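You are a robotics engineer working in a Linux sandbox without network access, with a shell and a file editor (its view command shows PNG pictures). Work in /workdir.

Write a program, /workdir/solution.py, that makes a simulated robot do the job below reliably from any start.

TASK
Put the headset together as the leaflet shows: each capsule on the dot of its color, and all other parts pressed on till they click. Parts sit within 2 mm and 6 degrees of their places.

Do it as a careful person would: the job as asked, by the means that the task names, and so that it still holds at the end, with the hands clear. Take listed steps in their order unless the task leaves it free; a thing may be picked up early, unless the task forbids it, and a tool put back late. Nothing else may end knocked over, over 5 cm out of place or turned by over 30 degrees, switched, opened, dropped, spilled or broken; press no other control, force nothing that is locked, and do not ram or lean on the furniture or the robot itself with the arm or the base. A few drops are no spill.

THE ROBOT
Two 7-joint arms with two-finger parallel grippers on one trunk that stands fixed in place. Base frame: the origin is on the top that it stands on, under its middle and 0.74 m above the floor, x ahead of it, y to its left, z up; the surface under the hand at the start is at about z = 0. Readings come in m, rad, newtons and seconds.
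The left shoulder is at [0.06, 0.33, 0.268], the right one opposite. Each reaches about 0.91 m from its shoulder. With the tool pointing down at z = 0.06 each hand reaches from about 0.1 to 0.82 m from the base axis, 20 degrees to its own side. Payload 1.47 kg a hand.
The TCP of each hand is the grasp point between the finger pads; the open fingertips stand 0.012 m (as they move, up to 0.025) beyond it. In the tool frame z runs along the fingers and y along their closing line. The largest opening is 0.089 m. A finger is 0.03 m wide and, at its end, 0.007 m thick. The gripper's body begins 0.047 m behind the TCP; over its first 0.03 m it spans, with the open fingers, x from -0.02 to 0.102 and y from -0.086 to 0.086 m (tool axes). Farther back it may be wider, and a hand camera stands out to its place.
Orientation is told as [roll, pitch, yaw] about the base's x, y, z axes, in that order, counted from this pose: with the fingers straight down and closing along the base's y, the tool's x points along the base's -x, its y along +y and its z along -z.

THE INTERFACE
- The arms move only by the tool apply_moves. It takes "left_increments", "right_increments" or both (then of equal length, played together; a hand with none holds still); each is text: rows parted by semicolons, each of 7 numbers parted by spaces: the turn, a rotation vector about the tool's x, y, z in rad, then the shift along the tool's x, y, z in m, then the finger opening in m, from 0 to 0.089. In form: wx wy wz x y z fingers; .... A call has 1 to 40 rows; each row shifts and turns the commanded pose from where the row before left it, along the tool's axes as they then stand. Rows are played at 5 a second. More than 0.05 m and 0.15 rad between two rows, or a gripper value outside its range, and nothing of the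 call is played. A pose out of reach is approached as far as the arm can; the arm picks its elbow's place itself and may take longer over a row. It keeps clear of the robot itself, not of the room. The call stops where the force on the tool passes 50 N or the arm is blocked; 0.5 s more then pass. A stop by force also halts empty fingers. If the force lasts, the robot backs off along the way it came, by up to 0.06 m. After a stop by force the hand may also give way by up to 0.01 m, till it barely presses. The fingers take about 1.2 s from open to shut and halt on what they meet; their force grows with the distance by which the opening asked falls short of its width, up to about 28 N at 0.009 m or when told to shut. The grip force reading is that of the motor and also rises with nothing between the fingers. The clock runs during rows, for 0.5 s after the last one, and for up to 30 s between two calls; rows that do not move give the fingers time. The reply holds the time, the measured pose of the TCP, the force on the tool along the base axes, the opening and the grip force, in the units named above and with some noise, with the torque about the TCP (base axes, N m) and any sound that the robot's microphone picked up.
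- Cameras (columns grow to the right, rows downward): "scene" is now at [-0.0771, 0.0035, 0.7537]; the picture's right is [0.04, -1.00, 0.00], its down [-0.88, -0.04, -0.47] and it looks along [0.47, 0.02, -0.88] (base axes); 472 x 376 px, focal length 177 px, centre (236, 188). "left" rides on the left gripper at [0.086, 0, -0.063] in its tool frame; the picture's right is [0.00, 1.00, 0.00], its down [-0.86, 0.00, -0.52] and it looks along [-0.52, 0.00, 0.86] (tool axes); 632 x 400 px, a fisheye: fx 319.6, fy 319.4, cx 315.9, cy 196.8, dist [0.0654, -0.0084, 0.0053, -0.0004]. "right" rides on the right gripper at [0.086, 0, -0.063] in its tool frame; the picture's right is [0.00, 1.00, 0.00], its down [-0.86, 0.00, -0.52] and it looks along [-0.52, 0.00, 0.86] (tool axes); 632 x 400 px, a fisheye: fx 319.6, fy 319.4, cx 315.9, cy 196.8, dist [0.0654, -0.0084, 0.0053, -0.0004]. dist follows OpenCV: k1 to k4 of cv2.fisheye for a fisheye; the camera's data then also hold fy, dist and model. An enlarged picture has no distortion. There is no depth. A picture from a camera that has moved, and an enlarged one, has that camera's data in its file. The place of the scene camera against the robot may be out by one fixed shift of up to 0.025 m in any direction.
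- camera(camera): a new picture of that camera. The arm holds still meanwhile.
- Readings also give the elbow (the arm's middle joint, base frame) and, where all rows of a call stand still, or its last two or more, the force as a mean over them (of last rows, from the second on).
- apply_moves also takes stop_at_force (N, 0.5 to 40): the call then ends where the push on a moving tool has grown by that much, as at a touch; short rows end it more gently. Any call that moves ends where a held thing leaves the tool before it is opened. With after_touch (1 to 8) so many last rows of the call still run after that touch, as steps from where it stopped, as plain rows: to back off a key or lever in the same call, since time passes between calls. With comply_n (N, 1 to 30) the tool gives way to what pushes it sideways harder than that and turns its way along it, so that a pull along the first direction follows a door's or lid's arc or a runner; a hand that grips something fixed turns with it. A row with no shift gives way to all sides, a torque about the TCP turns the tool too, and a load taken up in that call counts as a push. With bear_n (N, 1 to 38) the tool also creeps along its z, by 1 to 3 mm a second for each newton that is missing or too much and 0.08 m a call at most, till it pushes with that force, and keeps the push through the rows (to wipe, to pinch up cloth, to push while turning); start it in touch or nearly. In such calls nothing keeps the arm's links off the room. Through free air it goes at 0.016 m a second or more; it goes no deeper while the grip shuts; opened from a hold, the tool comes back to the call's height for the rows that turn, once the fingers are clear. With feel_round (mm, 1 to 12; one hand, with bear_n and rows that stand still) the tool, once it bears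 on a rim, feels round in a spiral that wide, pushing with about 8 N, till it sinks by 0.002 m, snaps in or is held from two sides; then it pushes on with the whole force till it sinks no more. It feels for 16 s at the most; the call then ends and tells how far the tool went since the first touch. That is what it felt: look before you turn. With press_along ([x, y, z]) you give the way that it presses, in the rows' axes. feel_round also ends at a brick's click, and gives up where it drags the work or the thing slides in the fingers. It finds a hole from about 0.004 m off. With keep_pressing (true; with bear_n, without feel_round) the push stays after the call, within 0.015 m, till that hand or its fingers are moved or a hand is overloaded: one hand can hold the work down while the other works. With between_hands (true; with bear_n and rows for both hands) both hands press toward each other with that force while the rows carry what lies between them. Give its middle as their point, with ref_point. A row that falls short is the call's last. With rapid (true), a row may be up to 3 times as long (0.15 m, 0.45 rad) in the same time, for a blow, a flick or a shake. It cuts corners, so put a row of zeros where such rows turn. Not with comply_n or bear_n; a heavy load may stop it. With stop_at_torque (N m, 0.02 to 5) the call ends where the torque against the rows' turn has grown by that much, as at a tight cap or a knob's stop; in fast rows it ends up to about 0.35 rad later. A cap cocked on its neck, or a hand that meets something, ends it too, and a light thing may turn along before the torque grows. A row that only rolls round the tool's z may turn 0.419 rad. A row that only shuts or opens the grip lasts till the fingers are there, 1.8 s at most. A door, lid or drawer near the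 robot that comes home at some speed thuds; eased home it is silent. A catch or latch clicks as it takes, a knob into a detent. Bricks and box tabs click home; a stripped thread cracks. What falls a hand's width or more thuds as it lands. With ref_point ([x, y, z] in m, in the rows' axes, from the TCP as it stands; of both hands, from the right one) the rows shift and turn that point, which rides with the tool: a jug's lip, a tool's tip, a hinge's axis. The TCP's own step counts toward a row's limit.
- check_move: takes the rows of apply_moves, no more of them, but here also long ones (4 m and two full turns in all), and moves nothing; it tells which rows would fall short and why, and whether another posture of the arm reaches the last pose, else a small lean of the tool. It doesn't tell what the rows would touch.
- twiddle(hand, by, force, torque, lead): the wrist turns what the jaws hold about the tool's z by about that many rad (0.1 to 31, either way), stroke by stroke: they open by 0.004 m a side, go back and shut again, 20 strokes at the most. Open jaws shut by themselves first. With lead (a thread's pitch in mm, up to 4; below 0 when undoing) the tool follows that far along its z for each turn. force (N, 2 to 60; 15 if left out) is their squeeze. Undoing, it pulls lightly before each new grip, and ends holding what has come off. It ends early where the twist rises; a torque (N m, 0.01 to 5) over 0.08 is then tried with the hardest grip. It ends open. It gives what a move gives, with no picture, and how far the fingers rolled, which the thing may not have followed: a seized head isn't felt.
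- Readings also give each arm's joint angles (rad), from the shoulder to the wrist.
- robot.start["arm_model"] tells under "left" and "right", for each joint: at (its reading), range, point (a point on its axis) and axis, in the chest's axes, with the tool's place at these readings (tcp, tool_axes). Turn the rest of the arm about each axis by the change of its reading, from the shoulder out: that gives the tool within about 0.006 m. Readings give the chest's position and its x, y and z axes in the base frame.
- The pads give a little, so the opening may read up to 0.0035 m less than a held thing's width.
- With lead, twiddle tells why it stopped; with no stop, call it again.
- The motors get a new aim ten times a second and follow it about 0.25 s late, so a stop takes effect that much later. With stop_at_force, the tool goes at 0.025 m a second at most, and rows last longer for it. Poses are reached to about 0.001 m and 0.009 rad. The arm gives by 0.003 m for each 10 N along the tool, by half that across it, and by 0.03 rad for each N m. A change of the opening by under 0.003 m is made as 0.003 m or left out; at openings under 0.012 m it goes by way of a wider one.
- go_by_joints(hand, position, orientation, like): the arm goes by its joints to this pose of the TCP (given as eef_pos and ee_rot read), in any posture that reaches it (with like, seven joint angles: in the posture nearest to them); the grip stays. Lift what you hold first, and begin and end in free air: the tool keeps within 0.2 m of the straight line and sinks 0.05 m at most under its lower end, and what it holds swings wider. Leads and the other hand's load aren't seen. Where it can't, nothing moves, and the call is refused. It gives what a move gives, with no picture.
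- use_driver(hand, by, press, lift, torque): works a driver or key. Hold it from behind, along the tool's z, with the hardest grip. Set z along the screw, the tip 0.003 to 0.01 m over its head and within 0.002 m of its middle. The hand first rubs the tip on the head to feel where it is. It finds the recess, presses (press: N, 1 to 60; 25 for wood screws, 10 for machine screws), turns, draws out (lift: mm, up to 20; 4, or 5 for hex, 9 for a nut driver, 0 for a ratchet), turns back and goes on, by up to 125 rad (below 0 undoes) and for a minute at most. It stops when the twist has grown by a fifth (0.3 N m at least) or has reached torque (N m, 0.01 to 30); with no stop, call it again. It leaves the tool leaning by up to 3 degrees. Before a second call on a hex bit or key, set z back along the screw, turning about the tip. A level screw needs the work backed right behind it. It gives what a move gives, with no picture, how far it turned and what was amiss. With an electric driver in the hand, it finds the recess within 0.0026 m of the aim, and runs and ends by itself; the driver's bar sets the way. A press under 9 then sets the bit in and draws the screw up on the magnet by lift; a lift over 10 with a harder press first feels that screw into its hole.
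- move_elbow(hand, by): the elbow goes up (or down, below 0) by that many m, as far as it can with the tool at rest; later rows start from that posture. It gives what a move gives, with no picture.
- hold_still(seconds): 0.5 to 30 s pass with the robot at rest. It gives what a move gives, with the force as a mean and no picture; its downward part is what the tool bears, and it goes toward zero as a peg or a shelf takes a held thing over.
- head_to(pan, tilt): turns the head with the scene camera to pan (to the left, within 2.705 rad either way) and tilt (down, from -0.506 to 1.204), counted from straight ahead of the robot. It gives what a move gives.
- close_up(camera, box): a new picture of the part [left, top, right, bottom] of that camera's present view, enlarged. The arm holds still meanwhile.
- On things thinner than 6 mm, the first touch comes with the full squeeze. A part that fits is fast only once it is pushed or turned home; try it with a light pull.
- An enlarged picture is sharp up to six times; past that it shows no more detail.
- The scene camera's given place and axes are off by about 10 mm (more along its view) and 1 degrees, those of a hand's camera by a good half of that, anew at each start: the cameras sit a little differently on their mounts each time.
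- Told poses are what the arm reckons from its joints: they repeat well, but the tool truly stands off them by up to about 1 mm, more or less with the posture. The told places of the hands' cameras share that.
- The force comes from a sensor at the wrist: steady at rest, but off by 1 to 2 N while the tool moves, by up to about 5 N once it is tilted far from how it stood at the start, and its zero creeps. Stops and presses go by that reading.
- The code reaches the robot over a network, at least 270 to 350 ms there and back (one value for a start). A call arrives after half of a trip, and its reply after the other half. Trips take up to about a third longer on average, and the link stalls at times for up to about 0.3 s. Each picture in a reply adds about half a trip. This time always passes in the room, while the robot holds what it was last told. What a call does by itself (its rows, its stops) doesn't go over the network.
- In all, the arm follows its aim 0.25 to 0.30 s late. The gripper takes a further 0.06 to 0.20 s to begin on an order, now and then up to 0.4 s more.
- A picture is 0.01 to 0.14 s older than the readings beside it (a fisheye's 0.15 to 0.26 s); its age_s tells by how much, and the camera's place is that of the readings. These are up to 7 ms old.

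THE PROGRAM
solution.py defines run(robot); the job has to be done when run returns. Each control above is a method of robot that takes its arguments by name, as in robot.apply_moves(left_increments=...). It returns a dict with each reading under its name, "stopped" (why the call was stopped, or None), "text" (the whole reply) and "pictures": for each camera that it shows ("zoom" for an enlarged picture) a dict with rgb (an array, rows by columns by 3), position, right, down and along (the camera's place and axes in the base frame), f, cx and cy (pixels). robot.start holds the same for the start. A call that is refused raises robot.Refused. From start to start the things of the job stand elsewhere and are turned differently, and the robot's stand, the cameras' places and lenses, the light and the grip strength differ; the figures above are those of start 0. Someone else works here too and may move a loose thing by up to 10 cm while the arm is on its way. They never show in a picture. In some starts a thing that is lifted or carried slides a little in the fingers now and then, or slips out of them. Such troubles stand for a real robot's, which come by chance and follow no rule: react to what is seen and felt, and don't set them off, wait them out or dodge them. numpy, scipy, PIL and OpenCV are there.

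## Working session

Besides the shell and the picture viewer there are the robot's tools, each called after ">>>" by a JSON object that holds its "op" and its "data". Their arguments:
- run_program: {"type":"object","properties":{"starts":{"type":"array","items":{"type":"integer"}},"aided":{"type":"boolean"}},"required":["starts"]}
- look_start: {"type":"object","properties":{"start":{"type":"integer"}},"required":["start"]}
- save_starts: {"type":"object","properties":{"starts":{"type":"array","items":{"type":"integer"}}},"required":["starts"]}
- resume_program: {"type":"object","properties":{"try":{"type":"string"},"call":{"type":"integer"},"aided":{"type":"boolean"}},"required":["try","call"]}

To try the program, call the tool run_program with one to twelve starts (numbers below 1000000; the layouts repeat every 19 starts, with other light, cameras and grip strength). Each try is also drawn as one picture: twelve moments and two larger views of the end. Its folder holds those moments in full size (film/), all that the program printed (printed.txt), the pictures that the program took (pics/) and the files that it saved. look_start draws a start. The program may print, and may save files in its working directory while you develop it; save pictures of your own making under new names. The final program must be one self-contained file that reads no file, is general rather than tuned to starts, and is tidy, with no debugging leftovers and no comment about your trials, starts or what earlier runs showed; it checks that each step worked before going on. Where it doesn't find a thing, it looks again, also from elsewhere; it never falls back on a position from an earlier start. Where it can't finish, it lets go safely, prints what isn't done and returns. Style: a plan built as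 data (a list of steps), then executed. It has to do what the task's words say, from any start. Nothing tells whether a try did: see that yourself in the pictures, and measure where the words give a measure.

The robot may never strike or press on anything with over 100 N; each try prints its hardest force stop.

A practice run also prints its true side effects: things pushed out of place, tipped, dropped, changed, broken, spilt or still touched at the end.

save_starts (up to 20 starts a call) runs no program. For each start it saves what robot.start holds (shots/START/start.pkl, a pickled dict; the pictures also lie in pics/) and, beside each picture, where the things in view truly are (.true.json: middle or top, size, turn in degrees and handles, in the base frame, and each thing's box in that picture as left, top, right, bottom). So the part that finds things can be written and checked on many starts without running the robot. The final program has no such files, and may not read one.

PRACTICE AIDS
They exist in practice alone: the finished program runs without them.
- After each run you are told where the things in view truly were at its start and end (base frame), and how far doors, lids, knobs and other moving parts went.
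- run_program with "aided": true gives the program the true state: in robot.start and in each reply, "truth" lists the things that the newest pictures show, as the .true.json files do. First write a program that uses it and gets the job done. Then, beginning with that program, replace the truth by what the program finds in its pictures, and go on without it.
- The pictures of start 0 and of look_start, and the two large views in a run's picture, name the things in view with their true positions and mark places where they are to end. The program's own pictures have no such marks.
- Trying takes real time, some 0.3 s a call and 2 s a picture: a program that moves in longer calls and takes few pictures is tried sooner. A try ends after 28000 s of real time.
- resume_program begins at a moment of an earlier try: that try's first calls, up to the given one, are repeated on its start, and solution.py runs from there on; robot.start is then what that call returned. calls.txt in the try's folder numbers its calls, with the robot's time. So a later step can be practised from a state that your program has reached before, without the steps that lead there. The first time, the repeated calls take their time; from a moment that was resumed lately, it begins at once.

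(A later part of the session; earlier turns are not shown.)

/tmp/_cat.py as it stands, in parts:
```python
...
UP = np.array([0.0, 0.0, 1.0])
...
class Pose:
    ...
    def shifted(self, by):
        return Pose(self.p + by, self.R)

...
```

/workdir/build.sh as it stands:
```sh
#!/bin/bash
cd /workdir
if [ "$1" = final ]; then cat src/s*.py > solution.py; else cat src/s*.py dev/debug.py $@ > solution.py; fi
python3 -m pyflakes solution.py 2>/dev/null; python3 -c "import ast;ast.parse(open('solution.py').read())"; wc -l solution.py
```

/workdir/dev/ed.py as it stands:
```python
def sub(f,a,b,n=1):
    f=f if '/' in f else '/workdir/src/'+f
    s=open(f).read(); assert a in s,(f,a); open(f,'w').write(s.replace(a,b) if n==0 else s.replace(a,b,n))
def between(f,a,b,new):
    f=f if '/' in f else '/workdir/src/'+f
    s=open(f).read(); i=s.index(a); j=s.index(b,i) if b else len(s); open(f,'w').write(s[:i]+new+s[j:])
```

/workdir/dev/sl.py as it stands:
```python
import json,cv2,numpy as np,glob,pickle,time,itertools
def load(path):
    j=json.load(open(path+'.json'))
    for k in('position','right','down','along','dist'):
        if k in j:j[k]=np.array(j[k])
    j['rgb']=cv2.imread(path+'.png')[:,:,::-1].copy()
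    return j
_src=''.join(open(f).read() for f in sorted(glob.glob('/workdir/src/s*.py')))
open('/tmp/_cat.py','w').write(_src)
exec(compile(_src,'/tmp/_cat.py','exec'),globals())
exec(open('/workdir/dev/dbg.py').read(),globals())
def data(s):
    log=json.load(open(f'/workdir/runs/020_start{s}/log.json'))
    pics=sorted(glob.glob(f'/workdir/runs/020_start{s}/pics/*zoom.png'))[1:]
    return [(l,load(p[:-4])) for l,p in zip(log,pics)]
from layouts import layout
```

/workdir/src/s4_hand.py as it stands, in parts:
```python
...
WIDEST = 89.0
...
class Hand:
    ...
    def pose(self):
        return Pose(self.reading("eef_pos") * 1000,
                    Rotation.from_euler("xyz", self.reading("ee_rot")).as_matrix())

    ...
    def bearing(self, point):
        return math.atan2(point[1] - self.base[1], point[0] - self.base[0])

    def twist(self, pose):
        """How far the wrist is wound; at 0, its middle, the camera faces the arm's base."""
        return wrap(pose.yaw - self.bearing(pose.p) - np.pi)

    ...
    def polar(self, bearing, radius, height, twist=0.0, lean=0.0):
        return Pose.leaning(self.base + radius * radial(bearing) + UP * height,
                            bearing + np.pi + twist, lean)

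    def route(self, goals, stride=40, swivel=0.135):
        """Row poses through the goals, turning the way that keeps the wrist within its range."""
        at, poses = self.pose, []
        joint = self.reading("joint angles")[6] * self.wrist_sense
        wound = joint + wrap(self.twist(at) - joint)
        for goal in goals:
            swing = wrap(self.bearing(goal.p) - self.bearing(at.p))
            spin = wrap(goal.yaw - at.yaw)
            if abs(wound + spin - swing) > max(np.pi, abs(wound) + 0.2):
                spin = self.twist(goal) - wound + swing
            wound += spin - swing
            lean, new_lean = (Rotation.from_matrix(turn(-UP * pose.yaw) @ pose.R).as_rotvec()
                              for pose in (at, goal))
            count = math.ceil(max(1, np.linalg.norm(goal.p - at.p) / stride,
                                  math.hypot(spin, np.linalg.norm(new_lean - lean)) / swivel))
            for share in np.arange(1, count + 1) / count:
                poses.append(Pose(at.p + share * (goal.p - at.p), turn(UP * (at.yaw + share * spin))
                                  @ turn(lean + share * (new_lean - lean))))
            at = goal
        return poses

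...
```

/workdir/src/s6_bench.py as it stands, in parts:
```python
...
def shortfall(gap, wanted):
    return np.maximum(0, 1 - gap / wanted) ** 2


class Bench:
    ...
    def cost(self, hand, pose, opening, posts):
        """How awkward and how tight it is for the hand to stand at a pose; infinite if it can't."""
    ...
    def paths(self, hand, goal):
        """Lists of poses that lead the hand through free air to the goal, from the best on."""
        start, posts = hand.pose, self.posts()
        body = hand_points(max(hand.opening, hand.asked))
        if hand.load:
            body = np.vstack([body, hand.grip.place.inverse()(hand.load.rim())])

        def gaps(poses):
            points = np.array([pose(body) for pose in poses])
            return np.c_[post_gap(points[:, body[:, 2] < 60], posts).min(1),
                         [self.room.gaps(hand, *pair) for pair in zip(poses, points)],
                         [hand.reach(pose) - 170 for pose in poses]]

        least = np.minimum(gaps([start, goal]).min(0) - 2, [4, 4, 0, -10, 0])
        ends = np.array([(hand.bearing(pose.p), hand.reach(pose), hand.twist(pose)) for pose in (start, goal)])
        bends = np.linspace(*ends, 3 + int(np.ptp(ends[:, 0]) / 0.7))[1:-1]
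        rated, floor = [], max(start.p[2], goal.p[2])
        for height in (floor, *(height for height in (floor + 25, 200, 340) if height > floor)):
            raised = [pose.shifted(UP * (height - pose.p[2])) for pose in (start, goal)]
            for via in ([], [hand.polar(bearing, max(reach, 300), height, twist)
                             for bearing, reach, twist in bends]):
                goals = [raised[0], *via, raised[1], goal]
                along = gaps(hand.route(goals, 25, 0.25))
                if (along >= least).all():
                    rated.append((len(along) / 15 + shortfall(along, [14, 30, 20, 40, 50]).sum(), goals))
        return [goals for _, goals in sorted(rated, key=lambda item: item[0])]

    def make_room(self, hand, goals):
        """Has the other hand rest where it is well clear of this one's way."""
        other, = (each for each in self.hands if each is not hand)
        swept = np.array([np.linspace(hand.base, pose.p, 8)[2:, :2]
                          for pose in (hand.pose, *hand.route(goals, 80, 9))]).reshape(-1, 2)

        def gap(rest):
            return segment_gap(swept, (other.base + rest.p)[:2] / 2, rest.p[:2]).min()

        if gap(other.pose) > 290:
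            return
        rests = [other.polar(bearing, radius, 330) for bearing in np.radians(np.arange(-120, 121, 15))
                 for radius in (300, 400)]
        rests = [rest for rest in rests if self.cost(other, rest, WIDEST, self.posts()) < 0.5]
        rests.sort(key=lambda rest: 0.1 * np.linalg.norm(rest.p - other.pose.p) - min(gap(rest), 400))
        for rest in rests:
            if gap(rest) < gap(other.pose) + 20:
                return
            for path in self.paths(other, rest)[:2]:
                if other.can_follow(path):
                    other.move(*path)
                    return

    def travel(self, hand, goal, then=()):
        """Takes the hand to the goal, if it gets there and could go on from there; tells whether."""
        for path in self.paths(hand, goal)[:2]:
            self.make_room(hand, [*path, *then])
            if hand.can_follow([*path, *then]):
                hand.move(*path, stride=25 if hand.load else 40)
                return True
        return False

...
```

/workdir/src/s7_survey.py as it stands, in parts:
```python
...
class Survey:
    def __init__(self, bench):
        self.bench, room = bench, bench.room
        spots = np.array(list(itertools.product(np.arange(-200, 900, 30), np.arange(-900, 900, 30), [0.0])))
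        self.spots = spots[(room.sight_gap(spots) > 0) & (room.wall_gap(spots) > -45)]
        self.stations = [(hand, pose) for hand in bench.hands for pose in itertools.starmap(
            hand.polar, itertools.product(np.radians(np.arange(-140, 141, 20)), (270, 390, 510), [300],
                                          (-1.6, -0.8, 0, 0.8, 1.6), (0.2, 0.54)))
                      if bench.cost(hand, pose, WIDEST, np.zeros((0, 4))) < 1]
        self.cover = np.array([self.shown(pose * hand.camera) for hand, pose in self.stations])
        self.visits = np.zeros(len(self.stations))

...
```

```bash
cd /workdir; ./build.sh; cd dev; (V=1 python3 fake.py 0 1 2 3 4 5 6 7 8 9 > /tmp/f1.txt 2>&1 &) ; V=1 timeout 570 python3 fake.py 10 11 12 13 14 15 16 17 18 > /tmp/f2.txt 2>&1; cat /tmp/f1.txt /tmp/f2.txt
```

```text
1574 solution.py
0 tiles 6 calls 160 rows 1173 cpu 13: | r0.1 r0.0 r0.0 | l0.6 l0.0 l0.0 | l0.0 l0.0 l0.0 | r0.5 r0.1 r0.1 | l0.0 l0.3 l0.0 | SHIFT cushion r2.0* r0.8* ->[ 240. -162.] r0.0 r0.3 r0.0 | l0.0 l1.6 l1.4 | r0.0 r0.2 r0.0
1 tiles 6 calls 176 rows 1381 cpu 27: [nopath l [267. 504. 300.] [-147.  156.  300.] y0.7] [nopath r [255.   8. 300.] [-195.  112.  300.] y-2.6] [nopath l [267. 504. 300.] [-147.  156.  300.] y2.3] [nopath l [267. 504. 300.] [-147.  156.  300.] y1.5] [nopath r [255.   8. 300.] [-195.  112.  300.] y-1.8] [nopath l [267. 504. 300.] [-147.  156.  300.] y2.3] [nopath l [267. 504. 300.] [-147.  156.  300.] y-0.1] [nopath r [255.   8. 300.] [-195.  112.  300.] y-0.2] [nopath l [267. 504. 300.] [-147.  156.  300.] y-0.9] SHIFT frame l0.1 l0.0 ->[327. 184.] | r0.3 r0.2 r0.1 | l0.0 l0.1 l0.1 | r0.1 r0.1 r0.1 | l0.0 l0.1 l0.1 | r0.3 r0.5 r0.2 | l0.0 l0.3 l0.0 | l1.1 l2.5 r1.2 | SHIFT foam [nopath r [239. 158.  90.] [ -90. -590.  330.] y1.0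] l4.0* l1.6* ->[158. 109.] l0.0 [nopath r [ 320. -180.  330.] [ -90. -590.  330.] y1.0] l0.2 [nopath r [ 320. -180.  330.] [ -90. -590.  330.] y1.0] l0.0 [nopath r [ 320. -180.  330.] [ -90. -590.  330.] y1.0]
2 tiles 4 calls 143 rows 982 cpu 9: | l2.4 l0.0 l0.0 | l0.0 l0.0 l0.0 | l0.0 l0.0 l0.0 | l0.0 l0.0 l0.0 | l0.8 l0.4 l0.1 | r0.0 r0.3 r0.0 | l1.0 l2.2 l1.7 | l0.2 l1.4 l1.2
3 tiles 4 calls 157 rows 1101 cpu 13: | r0.0 r0.0 r0.0 | SHIFT red capsule l0.9* l0.8* ->[299. 232.] l0.0 l0.0 l0.0 | l0.1 l0.0 l0.0 | l0.1 l0.0 l0.0 | l0.6 l0.4 l0.1 | r0.0 r0.3 r0.0 | l0.5 l1.7 l1.5 | r0.4 r0.5 r0.4
4 tiles 4 calls 187 rows 1319 cpu 19: | l0.2 l0.1 l0.1 | l0.1 l0.1 l0.1 | SHIFT grille l1.7* l0.8* ->[212. 126.] l0.0 l0.0 l0.0 | r0.8 r0.1 r0.1 | l0.0 l0.3 l0.0 | SHIFT cushion r1.9* r1.6* ->[ 271. -191.] r0.0 r0.4 r0.1 | SHIFT boom l0.8* l0.8* ->[274. 370.] l1.0 l1.6 l1.3 | l3.8 [nopath l [ 61. -62.  74.] [139.  36.  87.] y2.8] [nopath l [ 61. -62.  74.] [148.  49.  87.] y2.3] [nopath l [ 61. -62.  74.] [137.  29.  87.] y3.0] [nopath l [ 61. -62.  74.] [142.  43.  87.] y2.5] 
   setback at foam onto the pin: no hand gets there
 l4.1 | l2.0 l1.7 r0.0
5 tiles 3 calls 137 rows 867 cpu 8: | l0.1 l0.0 l0.0 | l0.0 l0.0 l0.0 | l0.0 l0.0 l0.0 | r0.3 r0.0 r0.0 | r0.3 r0.3 r0.0 | r0.0 r0.3 r0.0 | [nopath l [350. 408. 330.] [176. 155.  72.] y0.8] r2.2 r1.7 r1.5 | r1.3 r0.2 r0.0
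6 tiles 6 calls 156 rows 1145 cpu 10: | l0.1 l0.0 l0.0 | l0.0 l0.0 l0.0 | l0.0 l0.0 l0.0 | l0.0 l0.0 l0.0 | l0.0 l0.3 l0.0 | r0.0 r0.3 r0.0 | SHIFT boom l0.5 l0.1 ->[248. 173.] l0.4 l1.5 l1.2 | l0.0 l0.4 l0.2
7 tiles 3 calls 141 rows 975 cpu 9: | l0.0 l0.0 l0.0 | l0.0 l0.0 l0.0 | l0.0 l0.0 l0.0 | r0.1 r0.1 r0.1 | l0.5 l0.3 l0.0 | r0.0 r0.3 r0.0 | l1.3 l1.6 l1.4 | r0.2 r0.4 r0.2
8 tiles 4 calls 164 rows 1139 cpu 17: | SHIFT blue capsule r1.1* r0.8* ->[ 236. -166.] r0.1 r0.0 r0.0 | l0.2 l0.3 l0.1 | l0.9 l0.1 l0.1 | l0.2 l0.2 l0.1 | SHIFT cushion [nopath l [219. -28.  78.] [ 25. 210.  72.] y0.8] l3.3* l1.6* ->[228. 173.] l0.2 l0.3 l0.0 | r0.0 r0.3 r0.0 | l1.0 l1.9 l1.7 | r0.0 r2.3 r2.1
9 tiles 9 calls 165 rows 1079 cpu 20: [nopath l [450. 330. 300.] [-147.  156.  300.] y-0.9] | r0.0 r0.1 r0.1 | r2.1 r0.1 r0.0 | r0.1 r0.1 r0.1 | r1.4 r0.0 r0.0 | [nopath l [406. 530. 330.] [ 13. 121.  72.] y-1.3] [nopath l [406. 530. 330.] [ 13. 121.  72.] y0.0] [nopath l [406. 530. 330.] [ 13. 121.  72.] y-1.0] [nopath l [406. 530. 330.] [ 13. 121.  72.] y-0.5] 
   setback at cushion onto the blue dot: no hand gets there
 | [nopath l [406. 530. 330.] [ 13. 121.  72.] y2.9] [nopath l [406. 530. 330.] [ 13. 121.  72.] y-3.1] [nopath l [406. 530. 330.] [ 13. 121.  72.] y-2.9] [nopath l [406. 530. 330.] [ 13. 121.  72.] y2.6] 
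   setback at cushion onto the blue dot: no hand gets there
 | SHIFT cushion r5.4* r0.9* ->[173. -79.] r0.1 r0.4 r0.1 | SHIFT cushion r1.9* r1.6* ->[ 292. -279.] r0.1 r0.3 r0.0 | r1.1 r1.8 r1.5 | r0.9 r0.4 r0.2
10 tiles 6 calls 195 rows 1282 cpu 112: [nopath l [314. 238. 300.] [-147.  156.  300.] y-0.9] [nopath r [ 426. -463.  300.] [-147. -156.  300.] y0.9] [nopath l [195.  96. 300.] [-195. -112.  300.] y0.2] | SHIFT blue capsule r2.6* [nopath r [ -13. -246.   75.] [ 276. -207.   75.] y-2.6] [nopath r [ -13. -246.   75.] [ 276. -209.   75.] y-2.9] [nopath r [ -13. -246.   75.] [ 277. -210.   75.] y3.1] [nopath r [ -13. -246.   75.] [ 276. -211.   75.] y2.9] 
   setback at blue capsule onto the blue dot: no hand gets there
 r4.7* | SHIFT blue capsule r2.2* [nopath r [  -8. -211.   74.] [110. -90.  74.] y-3.1] [nopath r [  -8. -211.   74.] [110. -90.  74.] y-2.9] [nopath r [  -8. -211.   74.] [110. -90.  74.] y2.9] [nopath r [  -8. -211.   74.] [110. -89.  74.] y2.6] 
   setback at blue capsule onto the blue dot: no hand gets there
 r4.5* | r3.7 [nopath r [  -9. -170.   80.] [260. -10.  85.] y-1.6] [nopath r [  -9. -170.   80.] [252.  -9.  85.] y-1.9] [nopath r [  -9. -170.   80.] [268.  -9.  85.] y-1.3] [nopath r [  -9. -170.   80.] [275.  -6.  85.] y-1.1] 
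   setback at blue capsule onto the blue dot: no hand gets there
 r5.9 | r4.4 [nopath r [  -9. -170.   80.] [240.  41.  85.] y2.3] [nopath r [  -9. -170.   80.] [231.  20.  85.] y3.1] [nopath r [  -9. -170.   80.] [246.  46.  85.] y2.1] [nopath r [  -9. -170.   80.] [235.  35.  85.] y2.6] 
   setback at blue capsule onto the blue dot: no hand gets there
 r5.9 | r5.6 [nopath r [  -9. -170.   80.] [290.  27.  85.] y0.2] [nopath r [  -9. -170.   80.] [291.  19.  85.] y-0.0] [nopath r [  -9. -170.   80.] [287.  34.  85.] y0.5] [nopath r [  -9. -170.   80.] [289.  12.  85.] y-0.3] 
   setback at blue capsule onto the blue dot: no hand gets there
 r5.9 | SHIFT blue capsule r1.5* [nopath r [  -8. -170.   74.] [231. -91.  74.] y-1.8] [nopath r [  -8. -170.   74.] [231. -91.  74.] y-1.6] [nopath r [  -8. -170.   74.] [231. -91.  74.] y-1.3] [nopath r [  -8. -170.   74.] [230. -91.  74.] y-2.1] 
   setback at blue capsule onto the blue dot: no hand gets there
 r6.3* | SHIFT blue capsule [nopath r [  32. -170.   73.] [ 164. -716.  330.] y1.8] [nopath r [  32. -170.   73.] [  60. -730.  330.] y1.6] [nopath r [  32. -170.   73.] [ 260. -676.  330.] y2.1] [nopath r [  32. -170.   73.] [ -44. -716.  330.] y1.3] [nopath r [  32. -170.   73.] [ 343. -613.  330.] y2.4] [nopath r [  32. -170.   73.] [-140. -676.  330.] y1.0] [nopath r [  32. -170.   73.] [ 406. -530.  330.] y2.6] [nopath r [  32. -170.   73.] [ 138. -620.  330.] y1.8] [nopath r [  32. -170.   73.] [  60. -630.  330.] y1.6] [nopath r [  32. -170.   73.] [ 210. -590.  330.] y2.1] [nopath r [  32. -170.   73.] [ -18. -620.  330.] y1.3] [nopath r [  32. -170.   73.] [ 272. -542.  330.] y2.4] [nopath r [  32. -170.   73.] [ -90. -590.  330.] y1.0] [nopath r [  32. -170.   73.] [ 446. -434.  330.] y2.9] [nopath r [  32. -170.   73.]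 [ 320. -480.  330.] y2.6] [nopath r [  32. -170.   73.] [ 350. -408.  330.] y2.9] [nopath r [  32. -170.   73.] [ 460. -330.  330.] y3.1] [nopath r [  32. -170.   73.] [ 360. -330.  330.] y3.1] [nopath r [  32. -170.   73.] [ 446. -226.  330.] y-2.9] [nopath r [  32. -170.   73.] [ 350. -252.  330.] y-2.9] [nopath r [  32. -170.   73.] [ 320. -180.  330.] y-2.6] [nopath r [  32. -170.   73.] [ 406. -130.  330.] y-2.6] [nopath r [  32. -170.   73.] [ 272. -118.  330.] y-2.4] [nopath r [  32. -170.   73.] [343. -47. 330.] y-2.4] [nopath r [  32. -170.   73.] [210. -70. 330.] y-2.1] l3.0* [nopath r [  32. -170.   73.] [ 164. -716.  330.] y1.8] [nopath r [  32. -170.   73.] [  60. -730.  330.] y1.6] [nopath r [  32. -170.   73.] [ 260. -676.  330.] y2.1] [nopath r [  32. -170.   73.] [ -44. -716.  330.] y1.3] [nopath r [  32. -170.   73.] [ 343. -613.  330.] y2.4] [nopath r [  32. -170.   73.] [-140. -676.  330.] y1.0] [nopath r [  32. -170.   73.] [ 406. -530.  330.] y2.6] [nopath r [  32. -170.   73.] [ 138. -620.  330.] y1.8] [nopath r [  32. -170.   73.] [  60. -630.  330.] y1.6] [nopath r [  32. -170.   73.] [ 210. -590.  330.] y2.1] [nopath r [  32. -170.   73.] [ -18. -620.  330.] y1.3] [nopath r [  32. -170.   73.] [ 446. -434.  330.] y2.9] [nopath r [  32. -170.   73.] [ 272. -542.  330.] y2.4] [nopath r [  32. -170.   73.] [ -90. -590.  330.] y1.0] [nopath r [  32. -170.   73.] [ 320. -480.  330.] y2.6] [nopath r [  32. -170.   73.] [ 460. -330.  330.] y3.1] [nopath r [  32. -170.   73.] [ 350. -408.  330.] y2.9] [nopath r [  32. -170.   73.] [ 360. -330.  330.] y3.1] [nopath r [  32. -170.   73.] [ 446. -226.  330.] y-2.9] [nopath r [  32. -170.   73.] [ 350. -252.  330.] y-2.9] [nopath r [  32. -170.   73.] [ 406. -130.  330.] y-2.6] [nopath r [  32. -170.   73.]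 [ 320. -180.  330.] y-2.6] [nopath r [  32. -170.   73.] [ 272. -118.  330.] y-2.4] [nopath r [  32. -170.   73.] [343. -47. 330.] y-2.4] [nopath r [  32. -170.   73.] [210. -70. 330.] y-2.1] [nopath r [  32. -170.   73.] [260.  16. 330.] y-2.1] l1.9* ->[111. -90.] [nopath r [  32. -170.   73.] [ -18. -620.  330.] y1.3] [nopath r [  32. -170.   73.] [-140. -676.  330.] y1.0] [nopath r [  32. -170.   73.] [ -90. -590.  330.] y1.0] [nopath r [  32. -170.   73.] [  60. -630.  330.] y1.6] [nopath r [  32. -170.   73.] [ -44. -716.  330.] y1.3] [nopath r [  32. -170.   73.] [ 260. -676.  330.] y2.1] [nopath r [  32. -170.   73.] [  60. -730.  330.] y1.6] [nopath r [  32. -170.   73.] [ 164. -716.  330.] y1.8] [nopath r [  32. -170.   73.] [ 138. -620.  330.] y1.8] [nopath r [  32. -170.   73.] [ 343. -613.  330.] y2.4] [nopath r [  32. -170.   73.] [ 210. -590.  330.] y2.1] [nopath r [  32. -170.   73.] [ 406. -530.  330.] y2.6] [nopath r [  32. -170.   73.] [ 272. -542.  330.] y2.4] [nopath r [  32. -170.   73.] [ 320. -480.  330.] y2.6] [nopath r [  32. -170.   73.] [ 446. -434.  330.] y2.9] [nopath r [  32. -170.   73.] [ 350. -408.  330.] y2.9] [nopath r [  32. -170.   73.] [ 460. -330.  330.] y3.1] [nopath r [  32. -170.   73.] [ 360. -330.  330.] y3.1] [nopath r [  32. -170.   73.] [ 446. -226.  330.] y-2.9] [nopath r [  32. -170.   73.] [ 350. -252.  330.] y-2.9] [nopath r [  32. -170.   73.] [ 320. -180.  330.] y-2.6] [nopath r [  32. -170.   73.] [ 406. -130.  330.] y-2.6] l0.2 [nopath r [  32. -170.   73.] [ -18. -620.  330.] y1.3] [nopath r [  32. -170.   73.] [-140. -676.  330.] y1.0] [nopath r [  32. -170.   73.] [  60. -630.  330.] y1.6] [nopath r [  32. -170.   73.] [ -90. -590.  330.] y1.0] [nopath r [  32. -170.   73.] [ -44. -716.  330.] y1.3] [nopath r [  32.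 -170.   73.] [ 260. -676.  330.] y2.1] [nopath r [  32. -170.   73.] [  60. -730.  330.] y1.6] [nopath r [  32. -170.   73.] [ 164. -716.  330.] y1.8] [nopath r [  32. -170.   73.] [ 138. -620.  330.] y1.8] [nopath r [  32. -170.   73.] [ 343. -613.  330.] y2.4] [nopath r [  32. -170.   73.] [ 210. -590.  330.] y2.1] [nopath r [  32. -170.   73.] [ 406. -530.  330.] y2.6] [nopath r [  32. -170.   73.] [ 272. -542.  330.] y2.4] [nopath r [  32. -170.   73.] [ 320. -480.  330.] y2.6] [nopath r [  32. -170.   73.] [ 446. -434.  330.] y2.9] [nopath r [  32. -170.   73.] [ 350. -408.  330.] y2.9] [nopath r [  32. -170.   73.] [ 460. -330.  330.] y3.1] [nopath r [  32. -170.   73.] [ 360. -330.  330.] y3.1] [nopath r [  32. -170.   73.] [ 446. -226.  330.] y-2.9] [nopath r [  32. -170.   73.] [ 350. -252.  330.] y-2.9] [nopath r [  32. -170.   73.] [ 320. -180.  330.] y-2.6] [nopath r [  32. -170.   73.] [ 406. -130.  330.] y-2.6] l0.0 l0.0 | l0.0 [nopath r [  32. -170.   73.] [ 320. -480.  330.] y2.6] [nopath r [  32. -170.   73.] [ -90. -590.  330.] y1.0] [nopath r [  32. -170.   73.] [ 272. -542.  330.] y2.4] [nopath r [  32. -170.   73.] [ -18. -620.  330.] y1.3] [nopath r [  32. -170.   73.] [ 210. -590.  330.] y2.1] [nopath r [  32. -170.   73.] [  60. -630.  330.] y1.6] [nopath r [  32. -170.   73.] [ 138. -620.  330.] y1.8] [nopath r [  32. -170.   73.] [ 406. -530.  330.] y2.6] [nopath r [  32. -170.   73.] [-140. -676.  330.] y1.0] [nopath r [  32. -170.   73.] [ 343. -613.  330.] y2.4] [nopath r [  32. -170.   73.] [ -44. -716.  330.] y1.3] [nopath r [  32. -170.   73.] [ 260. -676.  330.] y2.1] [nopath r [  32. -170.   73.] [  60. -730.  330.] y1.6] [nopath r [  32. -170.   73.] [ 164. -716.  330.] y1.8] [nopath r [  32. -170.   73.] [ 446. -434.  330.] y2.9] [nopath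 r [  32. -170.   73.] [ 350. -408.  330.] y2.9] [nopath r [  32. -170.   73.] [ 460. -330.  330.] y3.1] [nopath r [  32. -170.   73.] [ 360. -330.  330.] y3.1] [nopath r [  32. -170.   73.] [ 350. -252.  330.] y-2.9] [nopath r [  32. -170.   73.] [ 446. -226.  330.] y-2.9] l0.2 [nopath r [  32. -170.   73.] [ 320. -480.  330.] y2.6] [nopath r [  32. -170.   73.] [ -90. -590.  330.] y1.0] [nopath r [  32. -170.   73.] [ 272. -542.  330.] y2.4] [nopath r [  32. -170.   73.] [ -18. -620.  330.] y1.3] [nopath r [  32. -170.   73.] [ 210. -590.  330.] y2.1] [nopath r [  32. -170.   73.] [  60. -630.  330.] y1.6] [nopath r [  32. -170.   73.] [ 138. -620.  330.] y1.8] [nopath r [  32. -170.   73.] [ 406. -530.  330.] y2.6] [nopath r [  32. -170.   73.] [-140. -676.  330.] y1.0] [nopath r [  32. -170.   73.] [ 343. -613.  330.] y2.4] [nopath r [  32. -170.   73.] [ -44. -716.  330.] y1.3] [nopath r [  32. -170.   73.] [ 260. -676.  330.] y2.1] [nopath r [  32. -170.   73.] [  60. -730.  330.] y1.6] [nopath r [  32. -170.   73.] [ 164. -716.  330.] y1.8] [nopath r [  32. -170.   73.] [ 446. -434.  330.] y2.9] [nopath r [  32. -170.   73.] [ 350. -408.  330.] y2.9] [nopath r [  32. -170.   73.] [ 460. -330.  330.] y3.1] [nopath r [  32. -170.   73.] [ 360. -330.  330.] y3.1] [nopath r [  32. -170.   73.] [ 350. -252.  330.] y-2.9] [nopath r [  32. -170.   73.] [ 446. -226.  330.] y-2.9] l0.2 | [nopath r [  32. -170.   73.] [ 320. -480.  330.] y2.6] [nopath r [  32. -170.   73.] [ -90. -590.  330.] y1.0] [nopath r [  32. -170.   73.] [ 272. -542.  330.] y2.4] [nopath r [  32. -170.   73.] [ -18. -620.  330.] y1.3] [nopath r [  32. -170.   73.] [ 210. -590.  330.] y2.1] [nopath r [  32. -170.   73.] [ 350. -408.  330.] y2.9] [nopath r [  32. -170.   73.] [  60. -630.  330.] y1.6]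 [nopath r [  32. -170.   73.] [ 138. -620.  330.] y1.8] [nopath r [  32. -170.   73.] [ 446. -434.  330.] y2.9] [nopath r [  32. -170.   73.] [ 406. -530.  330.] y2.6] [nopath r [  32. -170.   73.] [-140. -676.  330.] y1.0] [nopath r [  32. -170.   73.] [ 343. -613.  330.] y2.4] [nopath r [  32. -170.   73.] [ -44. -716.  330.] y1.3] [nopath r [  32. -170.   73.] [ 260. -676.  330.] y2.1] [nopath r [  32. -170.   73.] [  60. -730.  330.] y1.6] [nopath r [  32. -170.   73.] [ 164. -716.  330.] y1.8] [nopath r [  32. -170.   73.] [ 460. -330.  330.] y3.1] [nopath r [  32. -170.   73.] [ 360. -330.  330.] y3.1] [nopath r [  32. -170.   73.] [ 350. -252.  330.] y-2.9] [nopath r [  32. -170.   73.] [ 446. -226.  330.] y-2.9] [nopath r [  32. -170.   73.] [ 320. -180.  330.] y-2.6] [nopath r [  32. -170.   73.] [ 406. -130.  330.] y-2.6] l0.2 l0.0 l0.0 | [nopath r [  32. -170.   73.] [ 410. -417.   74.] y-2.8] [nopath r [  32. -170.   73.] [ 410. -417.   74.] y-2.5] [nopath r [  32. -170.   73.] [ 410. -417.   74.] y-3.1] [nopath r [  32. -170.   73.] [ 410. -417.   74.] y-2.3] 
   setback at grille onto the red dot: no hand gets there
 | [nopath r [  32. -170.   73.] [ 410. -417.   74.] y1.9] [nopath r [  32. -170.   73.] [ 410. -417.   74.] y1.6] [nopath r [  32. -170.   73.] [ 410. -417.   74.] y1.4] [nopath r [  32. -170.   73.] [ 410. -417.   74.] y2.2] 
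   setback at grille onto the red dot: no hand gets there
 | [nopath r [  32. -170.   73.] [ 410. -417.   74.] y-1.0] [nopath r [  32. -170.   73.] [ 410. -417.   74.] y-1.2] [nopath r [  32. -170.   73.] [ 410. -417.   74.] y-0.7] [nopath r [  32. -170.   73.] [ 410. -417.   74.] y-1.5] 
   setback at grille onto the red dot: no hand gets there
 | [nopath r [  32. -170.   73.] [ 410. -417.   74.] y0.3] [nopath r [  32. -170.   73.] [ 410. -417.   74.] y0.6] [nopath r [  32. -170.   73.] [ 410. -417.   74.] y0.1] [nopath r [  32. -170.   73.] [ 410. -417.   74.] y0.9] 
   setback at grille onto the red dot: no hand gets there
 | [nopath r [  32. -170.   73.] [ 410. -417.   74.] y2.7] [nopath r [  32. -170.   73.] [ 410. -417.   74.] y2.9] [nopath r [  32. -170.   73.] [ 410. -417.   74.] y2.4] [nopath r [  32. -170.   73.] [ 410. -417.   74.] y-3.1] 
   setback at grille onto the red dot: no hand gets there
 | SHIFT grille [nopath r [  32. -170.   73.] [ -90. -590.  330.] y1.0] [nopath r [  32. -170.   73.] [-140. -676.  330.] y1.0] [nopath r [  32. -170.   73.] [ -44. -716.  330.] y1.3] [nopath r [  32. -170.   73.] [ -18. -620.  330.] y1.3] [nopath r [  32. -170.   73.] [  60. -730.  330.] y1.6] [nopath r [  32. -170.   73.] [  60. -630.  330.] y1.6] [nopath r [  32. -170.   73.] [ 138. -620.  330.] y1.8] [nopath r [  32. -170.   73.] [ 164. -716.  330.] y1.8] l6.5* [nopath r [  32. -170.   73.] [ -90. -590.  330.] y1.0] [nopath r [  32. -170.   73.] [-140. -676.  330.] y1.0] [nopath r [  32. -170.   73.] [ -44. -716.  330.] y1.3] [nopath r [  32. -170.   73.] [ -18. -620.  330.] y1.3] [nopath r [  32. -170.   73.] [  60. -730.  330.] y1.6] [nopath r [  32. -170.   73.] [  60. -630.  330.] y1.6] [nopath r [  32. -170.   73.] [ 138. -620.  330.] y1.8] [nopath r [  32. -170.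   73.] [ 164. -716.  330.] y1.8] l1.1* ->[370. -97.] l0.2 [nopath r [  32. -170.   73.] [ -90. -590.  330.] y1.0] [nopath r [  32. -170.   73.] [ -18. -620.  330.] y1.3] [nopath r [  32. -170.   73.] [ 210. -590.  330.] y2.1] [nopath r [  32. -170.   73.] [  60. -630.  330.] y1.6] [nopath r [  32. -170.   73.] [ 138. -620.  330.] y1.8] [nopath r [  32. -170.   73.] [ 272. -542.  330.] y2.4] [nopath r [  32. -170.   73.] [-140. -676.  330.] y1.0] [nopath r [  32. -170.   73.] [ 343. -613.  330.] y2.4] [nopath r [  32. -170.   73.] [ -44. -716.  330.] y1.3] [nopath r [  32. -170.   73.] [ 260. -676.  330.] y2.1] [nopath r [  32. -170.   73.] [  60. -730.  330.] y1.6] [nopath r [  32. -170.   73.] [ 164. -716.  330.] y1.8] [nopath r [  32. -170.   73.] [ 320. -480.  330.] y2.6] [nopath r [  32. -170.   73.] [ 406. -530.  330.] y2.6] [nopath r [  32. -170.   73.] [ 350. -408.  330.] y2.9] [nopath r [  32. -170.   73.] [ 446. -434.  330.] y2.9] [nopath r [  32. -170.   73.] [ 360. -330.  330.] y3.1] [nopath r [  32. -170.   73.] [ 460. -330.  330.] y3.1] l0.2 [nopath r [  32. -170.   73.] [ 320. -480.  330.] y2.6] [nopath r [  32. -170.   73.] [ -90. -590.  330.] y1.0] [nopath r [  32. -170.   73.] [ 272. -542.  330.] y2.4] [nopath r [  32. -170.   73.] [ -18. -620.  330.] y1.3] [nopath r [  32. -170.   73.] [ 210. -590.  330.] y2.1] [nopath r [  32. -170.   73.] [  60. -630.  330.] y1.6] [nopath r [  32. -170.   73.] [ 138. -620.  330.] y1.8] [nopath r [  32. -170.   73.] [ 406. -530.  330.] y2.6] [nopath r [  32. -170.   73.] [-140. -676.  330.] y1.0] [nopath r [  32. -170.   73.] [ 343. -613.  330.] y2.4] [nopath r [  32. -170.   73.] [ -44. -716.  330.] y1.3] [nopath r [  32. -170.   73.] [ 260. -676.  330.] y2.1] [nopath r [  32. -170.   73.] [  60. -730.  330.] y1.6] [nopath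 r [  32. -170.   73.] [ 164. -716.  330.] y1.8] [nopath r [  32. -170.   73.] [ 446. -434.  330.] y2.9] [nopath r [  32. -170.   73.] [ 350. -408.  330.] y2.9] [nopath r [  32. -170.   73.] [ 460. -330.  330.] y3.1] [nopath r [  32. -170.   73.] [ 360. -330.  330.] y3.1] [nopath r [  32. -170.   73.] [ 350. -252.  330.] y-2.9] [nopath r [  32. -170.   73.] [ 446. -226.  330.] y-2.9] l0.2 | [nopath r [  32. -170.   73.] [ -90. -590.  330.] y1.0] [nopath r [  32. -170.   73.] [ -18. -620.  330.] y1.3] [nopath r [  32. -170.   73.] [-140. -676.  330.] y1.0] [nopath r [  32. -170.   73.] [ -44. -716.  330.] y1.3] [nopath r [  32. -170.   73.] [  60. -730.  330.] y1.6] [nopath r [  32. -170.   73.] [  60. -630.  330.] y1.6] [nopath r [  32. -170.   73.] [ 164. -716.  330.] y1.8] [nopath r [  32. -170.   73.] [ 138. -620.  330.] y1.8] [nopath r [  32. -170.   73.] [ 260. -676.  330.] y2.1] [nopath r [  32. -170.   73.] [ 210. -590.  330.] y2.1] [nopath r [  32. -170.   73.] [ 272. -542.  330.] y2.4] [nopath r [  32. -170.   73.] [ 343. -613.  330.] y2.4] l1.1 [nopath r [  32. -170.   73.] [ -90. -590.  330.] y1.0] [nopath r [  32. -170.   73.] [ -18. -620.  330.] y1.3] [nopath r [  32. -170.   73.] [-140. -676.  330.] y1.0] [nopath r [  32. -170.   73.] [ -44. -716.  330.] y1.3] [nopath r [  32. -170.   73.] [  60. -730.  330.] y1.6] [nopath r [  32. -170.   73.] [  60. -630.  330.] y1.6] [nopath r [  32. -170.   73.] [ 164. -716.  330.] y1.8] [nopath r [  32. -170.   73.] [ 138. -620.  330.] y1.8] [nopath r [  32. -170.   73.] [ 260. -676.  330.] y2.1] [nopath r [  32. -170.   73.] [ 210. -590.  330.] y2.1] l0.3 l0.0 | l0.0 [nopath r [  32. -170.   73.] [ 320. -480.  330.] y2.6] [nopath r [  32. -170.   73.] [ -90. -590.  330.] y1.0] [nopath r [  32. -170.   73.] [ 272. -542.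  330.] y2.4] [nopath r [  32. -170.   73.] [ -18. -620.  330.] y1.3] [nopath r [  32. -170.   73.] [ 210. -590.  330.] y2.1] [nopath r [  32. -170.   73.] [  60. -630.  330.] y1.6] [nopath r [  32. -170.   73.] [ 138. -620.  330.] y1.8] [nopath r [  32. -170.   73.] [ 406. -530.  330.] y2.6] [nopath r [  32. -170.   73.] [-140. -676.  330.] y1.0] [nopath r [  32. -170.   73.] [ 343. -613.  330.] y2.4] [nopath r [  32. -170.   73.] [ -44. -716.  330.] y1.3] [nopath r [  32. -170.   73.] [ 260. -676.  330.] y2.1] [nopath r [  32. -170.   73.] [  60. -730.  330.] y1.6] [nopath r [  32. -170.   73.] [ 164. -716.  330.] y1.8] [nopath r [  32. -170.   73.] [ 446. -434.  330.] y2.9] [nopath r [  32. -170.   73.] [ 350. -408.  330.] y2.9] [nopath r [  32. -170.   73.] [ 460. -330.  330.] y3.1] [nopath r [  32. -170.   73.] [ 360. -330.  330.] y3.1] [nopath r [  32. -170.   73.] [ 350. -252.  330.] y-2.9] [nopath r [  32. -170.   73.] [ 446. -226.  330.] y-2.9] l0.5 [nopath r [  32. -170.   73.] [ 320. -480.  330.] y2.6] [nopath r [  32. -170.   73.] [ -90. -590.  330.] y1.0] [nopath r [  32. -170.   73.] [ 272. -542.  330.] y2.4] [nopath r [  32. -170.   73.] [ -18. -620.  330.] y1.3] [nopath r [  32. -170.   73.] [ 210. -590.  330.] y2.1] [nopath r [  32. -170.   73.] [  60. -630.  330.] y1.6] [nopath r [  32. -170.   73.] [ 138. -620.  330.] y1.8] [nopath r [  32. -170.   73.] [ 406. -530.  330.] y2.6] [nopath r [  32. -170.   73.] [-140. -676.  330.] y1.0] [nopath r [  32. -170.   73.] [ 343. -613.  330.] y2.4] [nopath r [  32. -170.   73.] [ -44. -716.  330.] y1.3] [nopath r [  32. -170.   73.] [ 260. -676.  330.] y2.1] [nopath r [  32. -170.   73.] [  60. -730.  330.] y1.6] [nopath r [  32. -170.   73.] [ 164. -716.  330.] y1.8] [nopath r [  32. -170.   73.] [ 446. -434.  330.]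 y2.9] [nopath r [  32. -170.   73.] [ 350. -408.  330.] y2.9] [nopath r [  32. -170.   73.] [ 460. -330.  330.] y3.1] [nopath r [  32. -170.   73.] [ 360. -330.  330.] y3.1] [nopath r [  32. -170.   73.] [ 350. -252.  330.] y-2.9] [nopath r [  32. -170.   73.] [ 446. -226.  330.] y-2.9] l0.2 | SHIFT boom [nopath r [  32. -170.   73.] [-10. 177.  75.] y2.7] 
   setback at boom onto the peg: no hand gets there
 | SHIFT boom [nopath l [164.  -4.  87.] [-10. 177.  75.] y2.7] 
   setback at boom onto the peg: no hand gets there
 | SHIFT boom [nopath l [164.  -4.  87.] [ 75. 193.  75.] y1.1] 
   setback at boom onto the peg: no hand gets there
 | SHIFT boom [nopath l [164.  -4.  87.] [-20. 182.  75.] y-0.5] 
   setback at boom onto the peg: no hand gets there
 | SHIFT boom [nopath l [164.  -4.  87.] [ 69. 190.  75.] y0.4] 
   setback at boom onto the peg: no hand gets there
 | SHIFT boom [nopath r [  32. -170.   73.] [-10. 177.  75.] y2.7] 
   setback at boom onto the peg: no hand gets there
 | SHIFT boom [nopath l [164.  -4.  87.] [-10. 177.  75.] y2.7] 
   setback at boom onto the peg: no hand gets there
 | SHIFT boom [nopath r [  32. -170.   73.] [-20. 182.  75.] y-0.5] 
   setback at boom onto the peg: no hand gets there
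 
   not done: boom onto the peg; foam onto the pin; withdraw

11 tiles 4 calls 150 rows 992 cpu 9: | r0.0 r0.0 r0.0 | r0.1 r0.4 r0.3 | r0.1 r0.1 r0.1 | r0.2 r0.4 r0.3 | r0.1 r0.4 r0.1 | l0.8 l0.6 l0.2 | SHIFT boom l1.0* l0.9* ->[306. 347.] l0.2 l1.5 l1.3 | l0.5 l0.3 l0.1
12 tiles 3 calls 137 rows 895 cpu 8: | l0.1 l0.1 l0.1 | l1.0 l0.0 l0.0 | l1.4 l0.0 l0.0 | l0.3 l0.0 l0.0 | l0.0 l0.3 l0.0 | l0.3 l0.3 l0.0 | l1.1 l2.6 l1.4 | l0.4 l0.3 l0.1
13 tiles 4 calls 153 rows 1090 cpu 9: | r0.0 r0.1 r0.1 | r0.1 r0.1 r0.0 | r0.1 r0.1 r0.1 | r0.0 r0.0 r0.0 | r0.0 r0.3 r0.0 | l0.0 l0.3 l0.0 | SHIFT boom l1.9* l1.3* ->[184. 137.] l1.0 l2.6 l1.4 | r0.4 r0.3 r0.1
14 tiles 9 calls 151 rows 1204 cpu 12: [nopath l [-147.  156.  300.] [426. 463. 300.] y1.9] [nopath l [-147.  156.  300.] [450. 330. 300.] y1.5] [nopath l [-147.  156.  300.] [314. 422. 300.] y1.9] [nopath l [-147.  156.  300.] [450. 330. 300.] y2.3] [nopath l [-147.  156.  300.] [450. 330. 300.] y2.3] [nopath l [-147.  156.  300.] [330. 330. 300.] y1.5] [nopath l [-147.  156.  300.] [570. 330. 300.] y2.3] [nopath l [-147.  156.  300.] [450. 330. 300.] y-2.3] [nopath l [-147.  156.  300.] [450. 330. 300.] y3.1] | l0.0 l0.2 l0.2 | l0.1 l0.1 l0.0 | l1.6 l0.2 l0.1 | r0.0 r0.1 r0.1 | l0.0 l0.3 l0.0 | l0.2 l0.3 l0.0 | l0.0 l2.2 l1.6 | r3.1 r1.9 l0.0
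15 tiles 3 calls 152 rows 1010 cpu 9: | r0.1 r0.1 r0.1 | r0.2 r0.1 r0.1 | l0.0 l0.0 l0.0 | r0.0 r0.1 r0.1 | r0.1 r0.3 r0.0 | l0.0 l0.3 l0.0 | SHIFT boom l0.8* l0.8* ->[306. 333.] l0.3 l1.5 l1.3 | l0.1 l0.3 l0.1
16 tiles 3 calls 153 rows 998 cpu 13: | SHIFT blue capsule r0.8* r0.8* ->[ 305. -235.] r0.0 r0.0 r0.0 | r0.0 r0.0 r0.0 | r1.1 r0.1 r0.1 | r0.1 r0.0 r0.0 | l0.0 l0.3 l0.0 | l0.1 l0.3 l0.0 | l0.1 l1.6 l1.4 | r0.0 r0.2 r0.0
17 tiles 3 calls 153 rows 1055 cpu 9: | r2.0 r0.0 r0.0 | r0.0 r0.0 r0.0 | l0.1 l0.1 l0.1 | l0.1 l0.1 l0.1 | l0.1 l0.3 l0.0 | r0.0 r0.3 r0.0 | SHIFT boom l0.9* l0.9* ->[216. 180.] l0.7 l2.4 l2.0 | r2.5 r0.6 r0.4
18 tiles 3 calls 163 rows 1150 cpu 15: SHIFT frame r0.4 r0.1 ->[ 225. -117.] | r0.6 r0.1 r0.1 | r0.1 r0.1 r0.1 | r0.1 r0.1 r0.1 | r0.0 r0.0 r0.0 | r0.0 r0.3 r0.0 | l0.4 l0.4 l0.1 | SHIFT boom [nopath l [ 175. -117.   87.] [ 45. 106.  72.] y-2.0] 
   setback at boom onto the peg: no hand gets there
 | SHIFT boom r4.8 r0.1 ->[181. 137.] r1.5 r2.6 r1.4 | r0.1 r0.3 r0.1
```

```bash
cd /workdir/dev; cat ed.py; cat > e1.py <<'EOF'
from ed import *
between('s6_bench.py', '        least = np.minimum(gaps([start, goal])', '    def make_room', '''        least = np.minimum(gaps([start, goal]).min(0) - 2, [4, 4, 0, -35, 0])
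        rated, floor = [], max(start.p[2], goal.p[2])
        for arc in hand.arcs(start, goal):
            options = []
            for height in (floor, *(height for height in (floor + 25, 200, 340) if height > floor)):
                goals = [*(pose.shifted(UP * (height - pose.p[2])) for pose in (start, *arc, goal)), goal]
                along = gaps(hand.route(goals, 25, 0.25))
                if (along >= least).all():
                    options.append((len(along) / 15 + shortfall(along, [14, 30, 20, 40, 50]).sum(), goals))
            rated += sorted(options, key=lambda option: option[0])[:1]
        return [goals for _, goals in sorted(rated, key=lambda option: option[0])]

''')
sub('s4_hand.py', '    def route(self, goals', '''    def arcs(self, start, goal):
        """Lists of poses by which to go: straight, or round the arm's base, far out or close in."""
        ends = np.array([(self.bearing(pose.p), self.twist(pose)) for pose in (start, goal)])
        bends = np.linspace(*ends, 3 + int(np.ptp(ends[:, 0]) / 0.5))[1:-1]
        return [[], *([self.polar(bearing, radius, 0, twist * share) for bearing, twist in bends]
                      for radius in (330, 250, 195) for share in (1, 0))]

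    def route(self, goals''')
sub('s6_bench.py', '''        for rest in rests:
            if gap(rest) < gap(other.pose) + 20:
                return
            for path in self.paths(other, rest)[:2]:''', '''        for rest in rests[:8]:
            if gap(rest) < gap(other.pose) + 20:
                return
            for path in self.paths(other, rest)[:3]:''')
sub('s6_bench.py', 'for path in self.paths(hand, goal)[:2]:', 'for path in self.paths(hand, goal)[:3]:')
sub('s7_survey.py', '''                      if bench.cost(hand, pose, WIDEST, np.zeros((0, 4))) < 1]''', '''                      if (pose.p[0] > 100 or abs(pose.p[1]) > abs(hand.base[1]))
                      and bench.cost(hand, pose, WIDEST, np.zeros((0, 4))) < 1]''')
EOF
python3 e1.py; cd ..; ./build.sh; cd dev; sed -i "s/log.append(f'\[nopath.*else 'x'))/log.append(f'[nopath {h.side[0]} {h.pose.p.round()} {g.p.round()}]' if 'V' in os.environ and sum('nopath' in x for x in log)<3 else 'x'))/" fake.py;  (V=1 python3 fake.py 0 1 2 3 4 5 6 7 8 9 > /tmp/f1.txt 2>&1 &) ; V=1 timeout 570 python3 fake.py 10 11 12 13 14 15 16 17 18 > /tmp/f2.txt 2>&1; sleep 20; cat /tmp/f1.txt /tmp/f2.txt | grep -v "^ *$" | grep -E "^(1|4|8|9|10|14|18|5) |setback|nopath|Error|not done" | cut -c1-700
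```

```text
def sub(f,a,b,n=1):
    f=f if '/' in f else '/workdir/src/'+f
    s=open(f).read(); assert a in s,(f,a); open(f,'w').write(s.replace(a,b) if n==0 else s.replace(a,b,n))
def between(f,a,b,new):
    f=f if '/' in f else '/workdir/src/'+f
    s=open(f).read(); i=s.index(a); j=s.index(b,i) if b else len(s); open(f,'w').write(s[:i]+new+s[j:])
1580 solution.py
1 tiles 6 calls 175 rows 1376 cpu 44: SHIFT frame l0.1 l0.0 ->[327. 184.] | r0.3 r0.2 r0.1 | l0.0 l0.1 l0.1 | r0.1 r0.1 r0.1 | l0.0 l0.1 l0.1 | r0.3 r0.5 r0.2 | l0.0 l0.3 l0.0 | l1.1 l2.5 r1.2 | SHIFT foam [nopath r [239. 158.  90.] [ -90. -590.  330.]] l4.0* l1.6* ->[158. 109.] l0.0 [nopath r [ 320. -180.  330.] [ -90. -590.  330.]] l0.2 [nopath r [ 320. -180.  330.] [ -90. -590.  330.]] l0.0 x
4 tiles 4 calls 174 rows 1185 cpu 29: | l0.2 l0.1 l0.1 | l0.1 l0.1 l0.1 | SHIFT grille l1.7* l0.8* ->[212. 126.] l0.0 l0.0 l0.0 | r0.8 r0.1 r0.1 | l0.0 l0.3 l0.0 | SHIFT cushion r1.9* r1.6* ->[ 271. -191.] r0.0 r0.4 r0.1 | SHIFT boom l0.8* l0.8* ->[274. 370.] l1.0 l1.6 l1.3 | l3.8 l0.3 l0.2
5 tiles 3 calls 137 rows 870 cpu 19: | l0.1 l0.0 l0.0 | l0.0 l0.0 l0.0 | l0.0 l0.0 l0.0 | r0.3 r0.0 r0.0 | r0.3 r0.3 r0.0 | r0.0 r0.3 r0.0 | [nopath l [350. 408. 330.] [176. 155.  72.]] r2.2 r1.7 r1.5 | r1.3 r0.2 r0.0
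10 tiles 6 calls 180 rows 1295 cpu 34: | SHIFT blue capsule r2.6* r1.6* ->[ 271. -210.] r0.1 r0.0 r0.0 | r0.1 r0.2 r0.2 | r0.4 r0.0 r0.0 | r0.1 r0.2 r0.2 | r0.1 r0.3 r0.0 | l0.0 l0.5 l0.2 | SHIFT boom r3.8* r1.7* ->[145.  99.] r0.3 r1.6 r1.4 | SHIFT foam r2.1* r0.8* ->[ 265. -189.] r0.1 r0.2 r0.0
14 tiles 6 calls 148 rows 1142 cpu 23: | r0.5 r0.6 r0.6 | r0.0 r0.1 r0.1 | l1.6 l0.2 l0.1 | r0.0 r0.1 r0.1 | l0.0 l0.3 l0.0 | l0.2 l0.3 l0.0 | l0.0 l2.2 l1.6 | r3.1 r1.9 l0.0
18 tiles 3 calls 162 rows 1098 cpu 27: SHIFT frame r0.4 r0.1 ->[ 225. -117.] | r0.6 r0.1 r0.1 | r0.1 r0.1 r0.1 | r0.1 r0.1 r0.1 | r0.0 r0.0 r0.0 | r0.0 r0.3 r0.0 | l0.4 l0.4 l0.1 | SHIFT boom l3.1 l1.0 ->[181. 137.] l0.7 l1.5 l1.3 | r0.0 r0.2 r0.0
```

```bash
sleep 30; grep -E "^(8|9) |setback|Error" /tmp/f1.txt | cut -c1-600
```

```text
8 tiles 4 calls 164 rows 1142 cpu 28: | SHIFT blue capsule r1.1* r0.8* ->[ 236. -166.] r0.1 r0.0 r0.0 | l0.2 l0.3 l0.1 | l0.9 l0.1 l0.1 | l0.2 l0.2 l0.1 | SHIFT cushion [nopath l [219. -28.  78.] [ 25. 210.  72.]] l3.3* l1.6* ->[228. 173.] l0.2 l0.3 l0.0 | r0.0 r0.3 r0.0 | l1.0 l1.9 l1.7 | r0.0 r2.3 r2.1
9 tiles 9 calls 159 rows 1150 cpu 24: | r0.0 r0.1 r0.1 | r2.1 r0.1 r0.0 | r0.1 r0.1 r0.1 | r1.4 r0.0 r0.0 | l3.3 l0.4 l0.1 | SHIFT cushion r1.9* r1.6* ->[ 292. -279.] r0.1 r0.3 r0.0 | l0.5 l1.7 l1.5 | l0.5 l0.6 l0.4
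```

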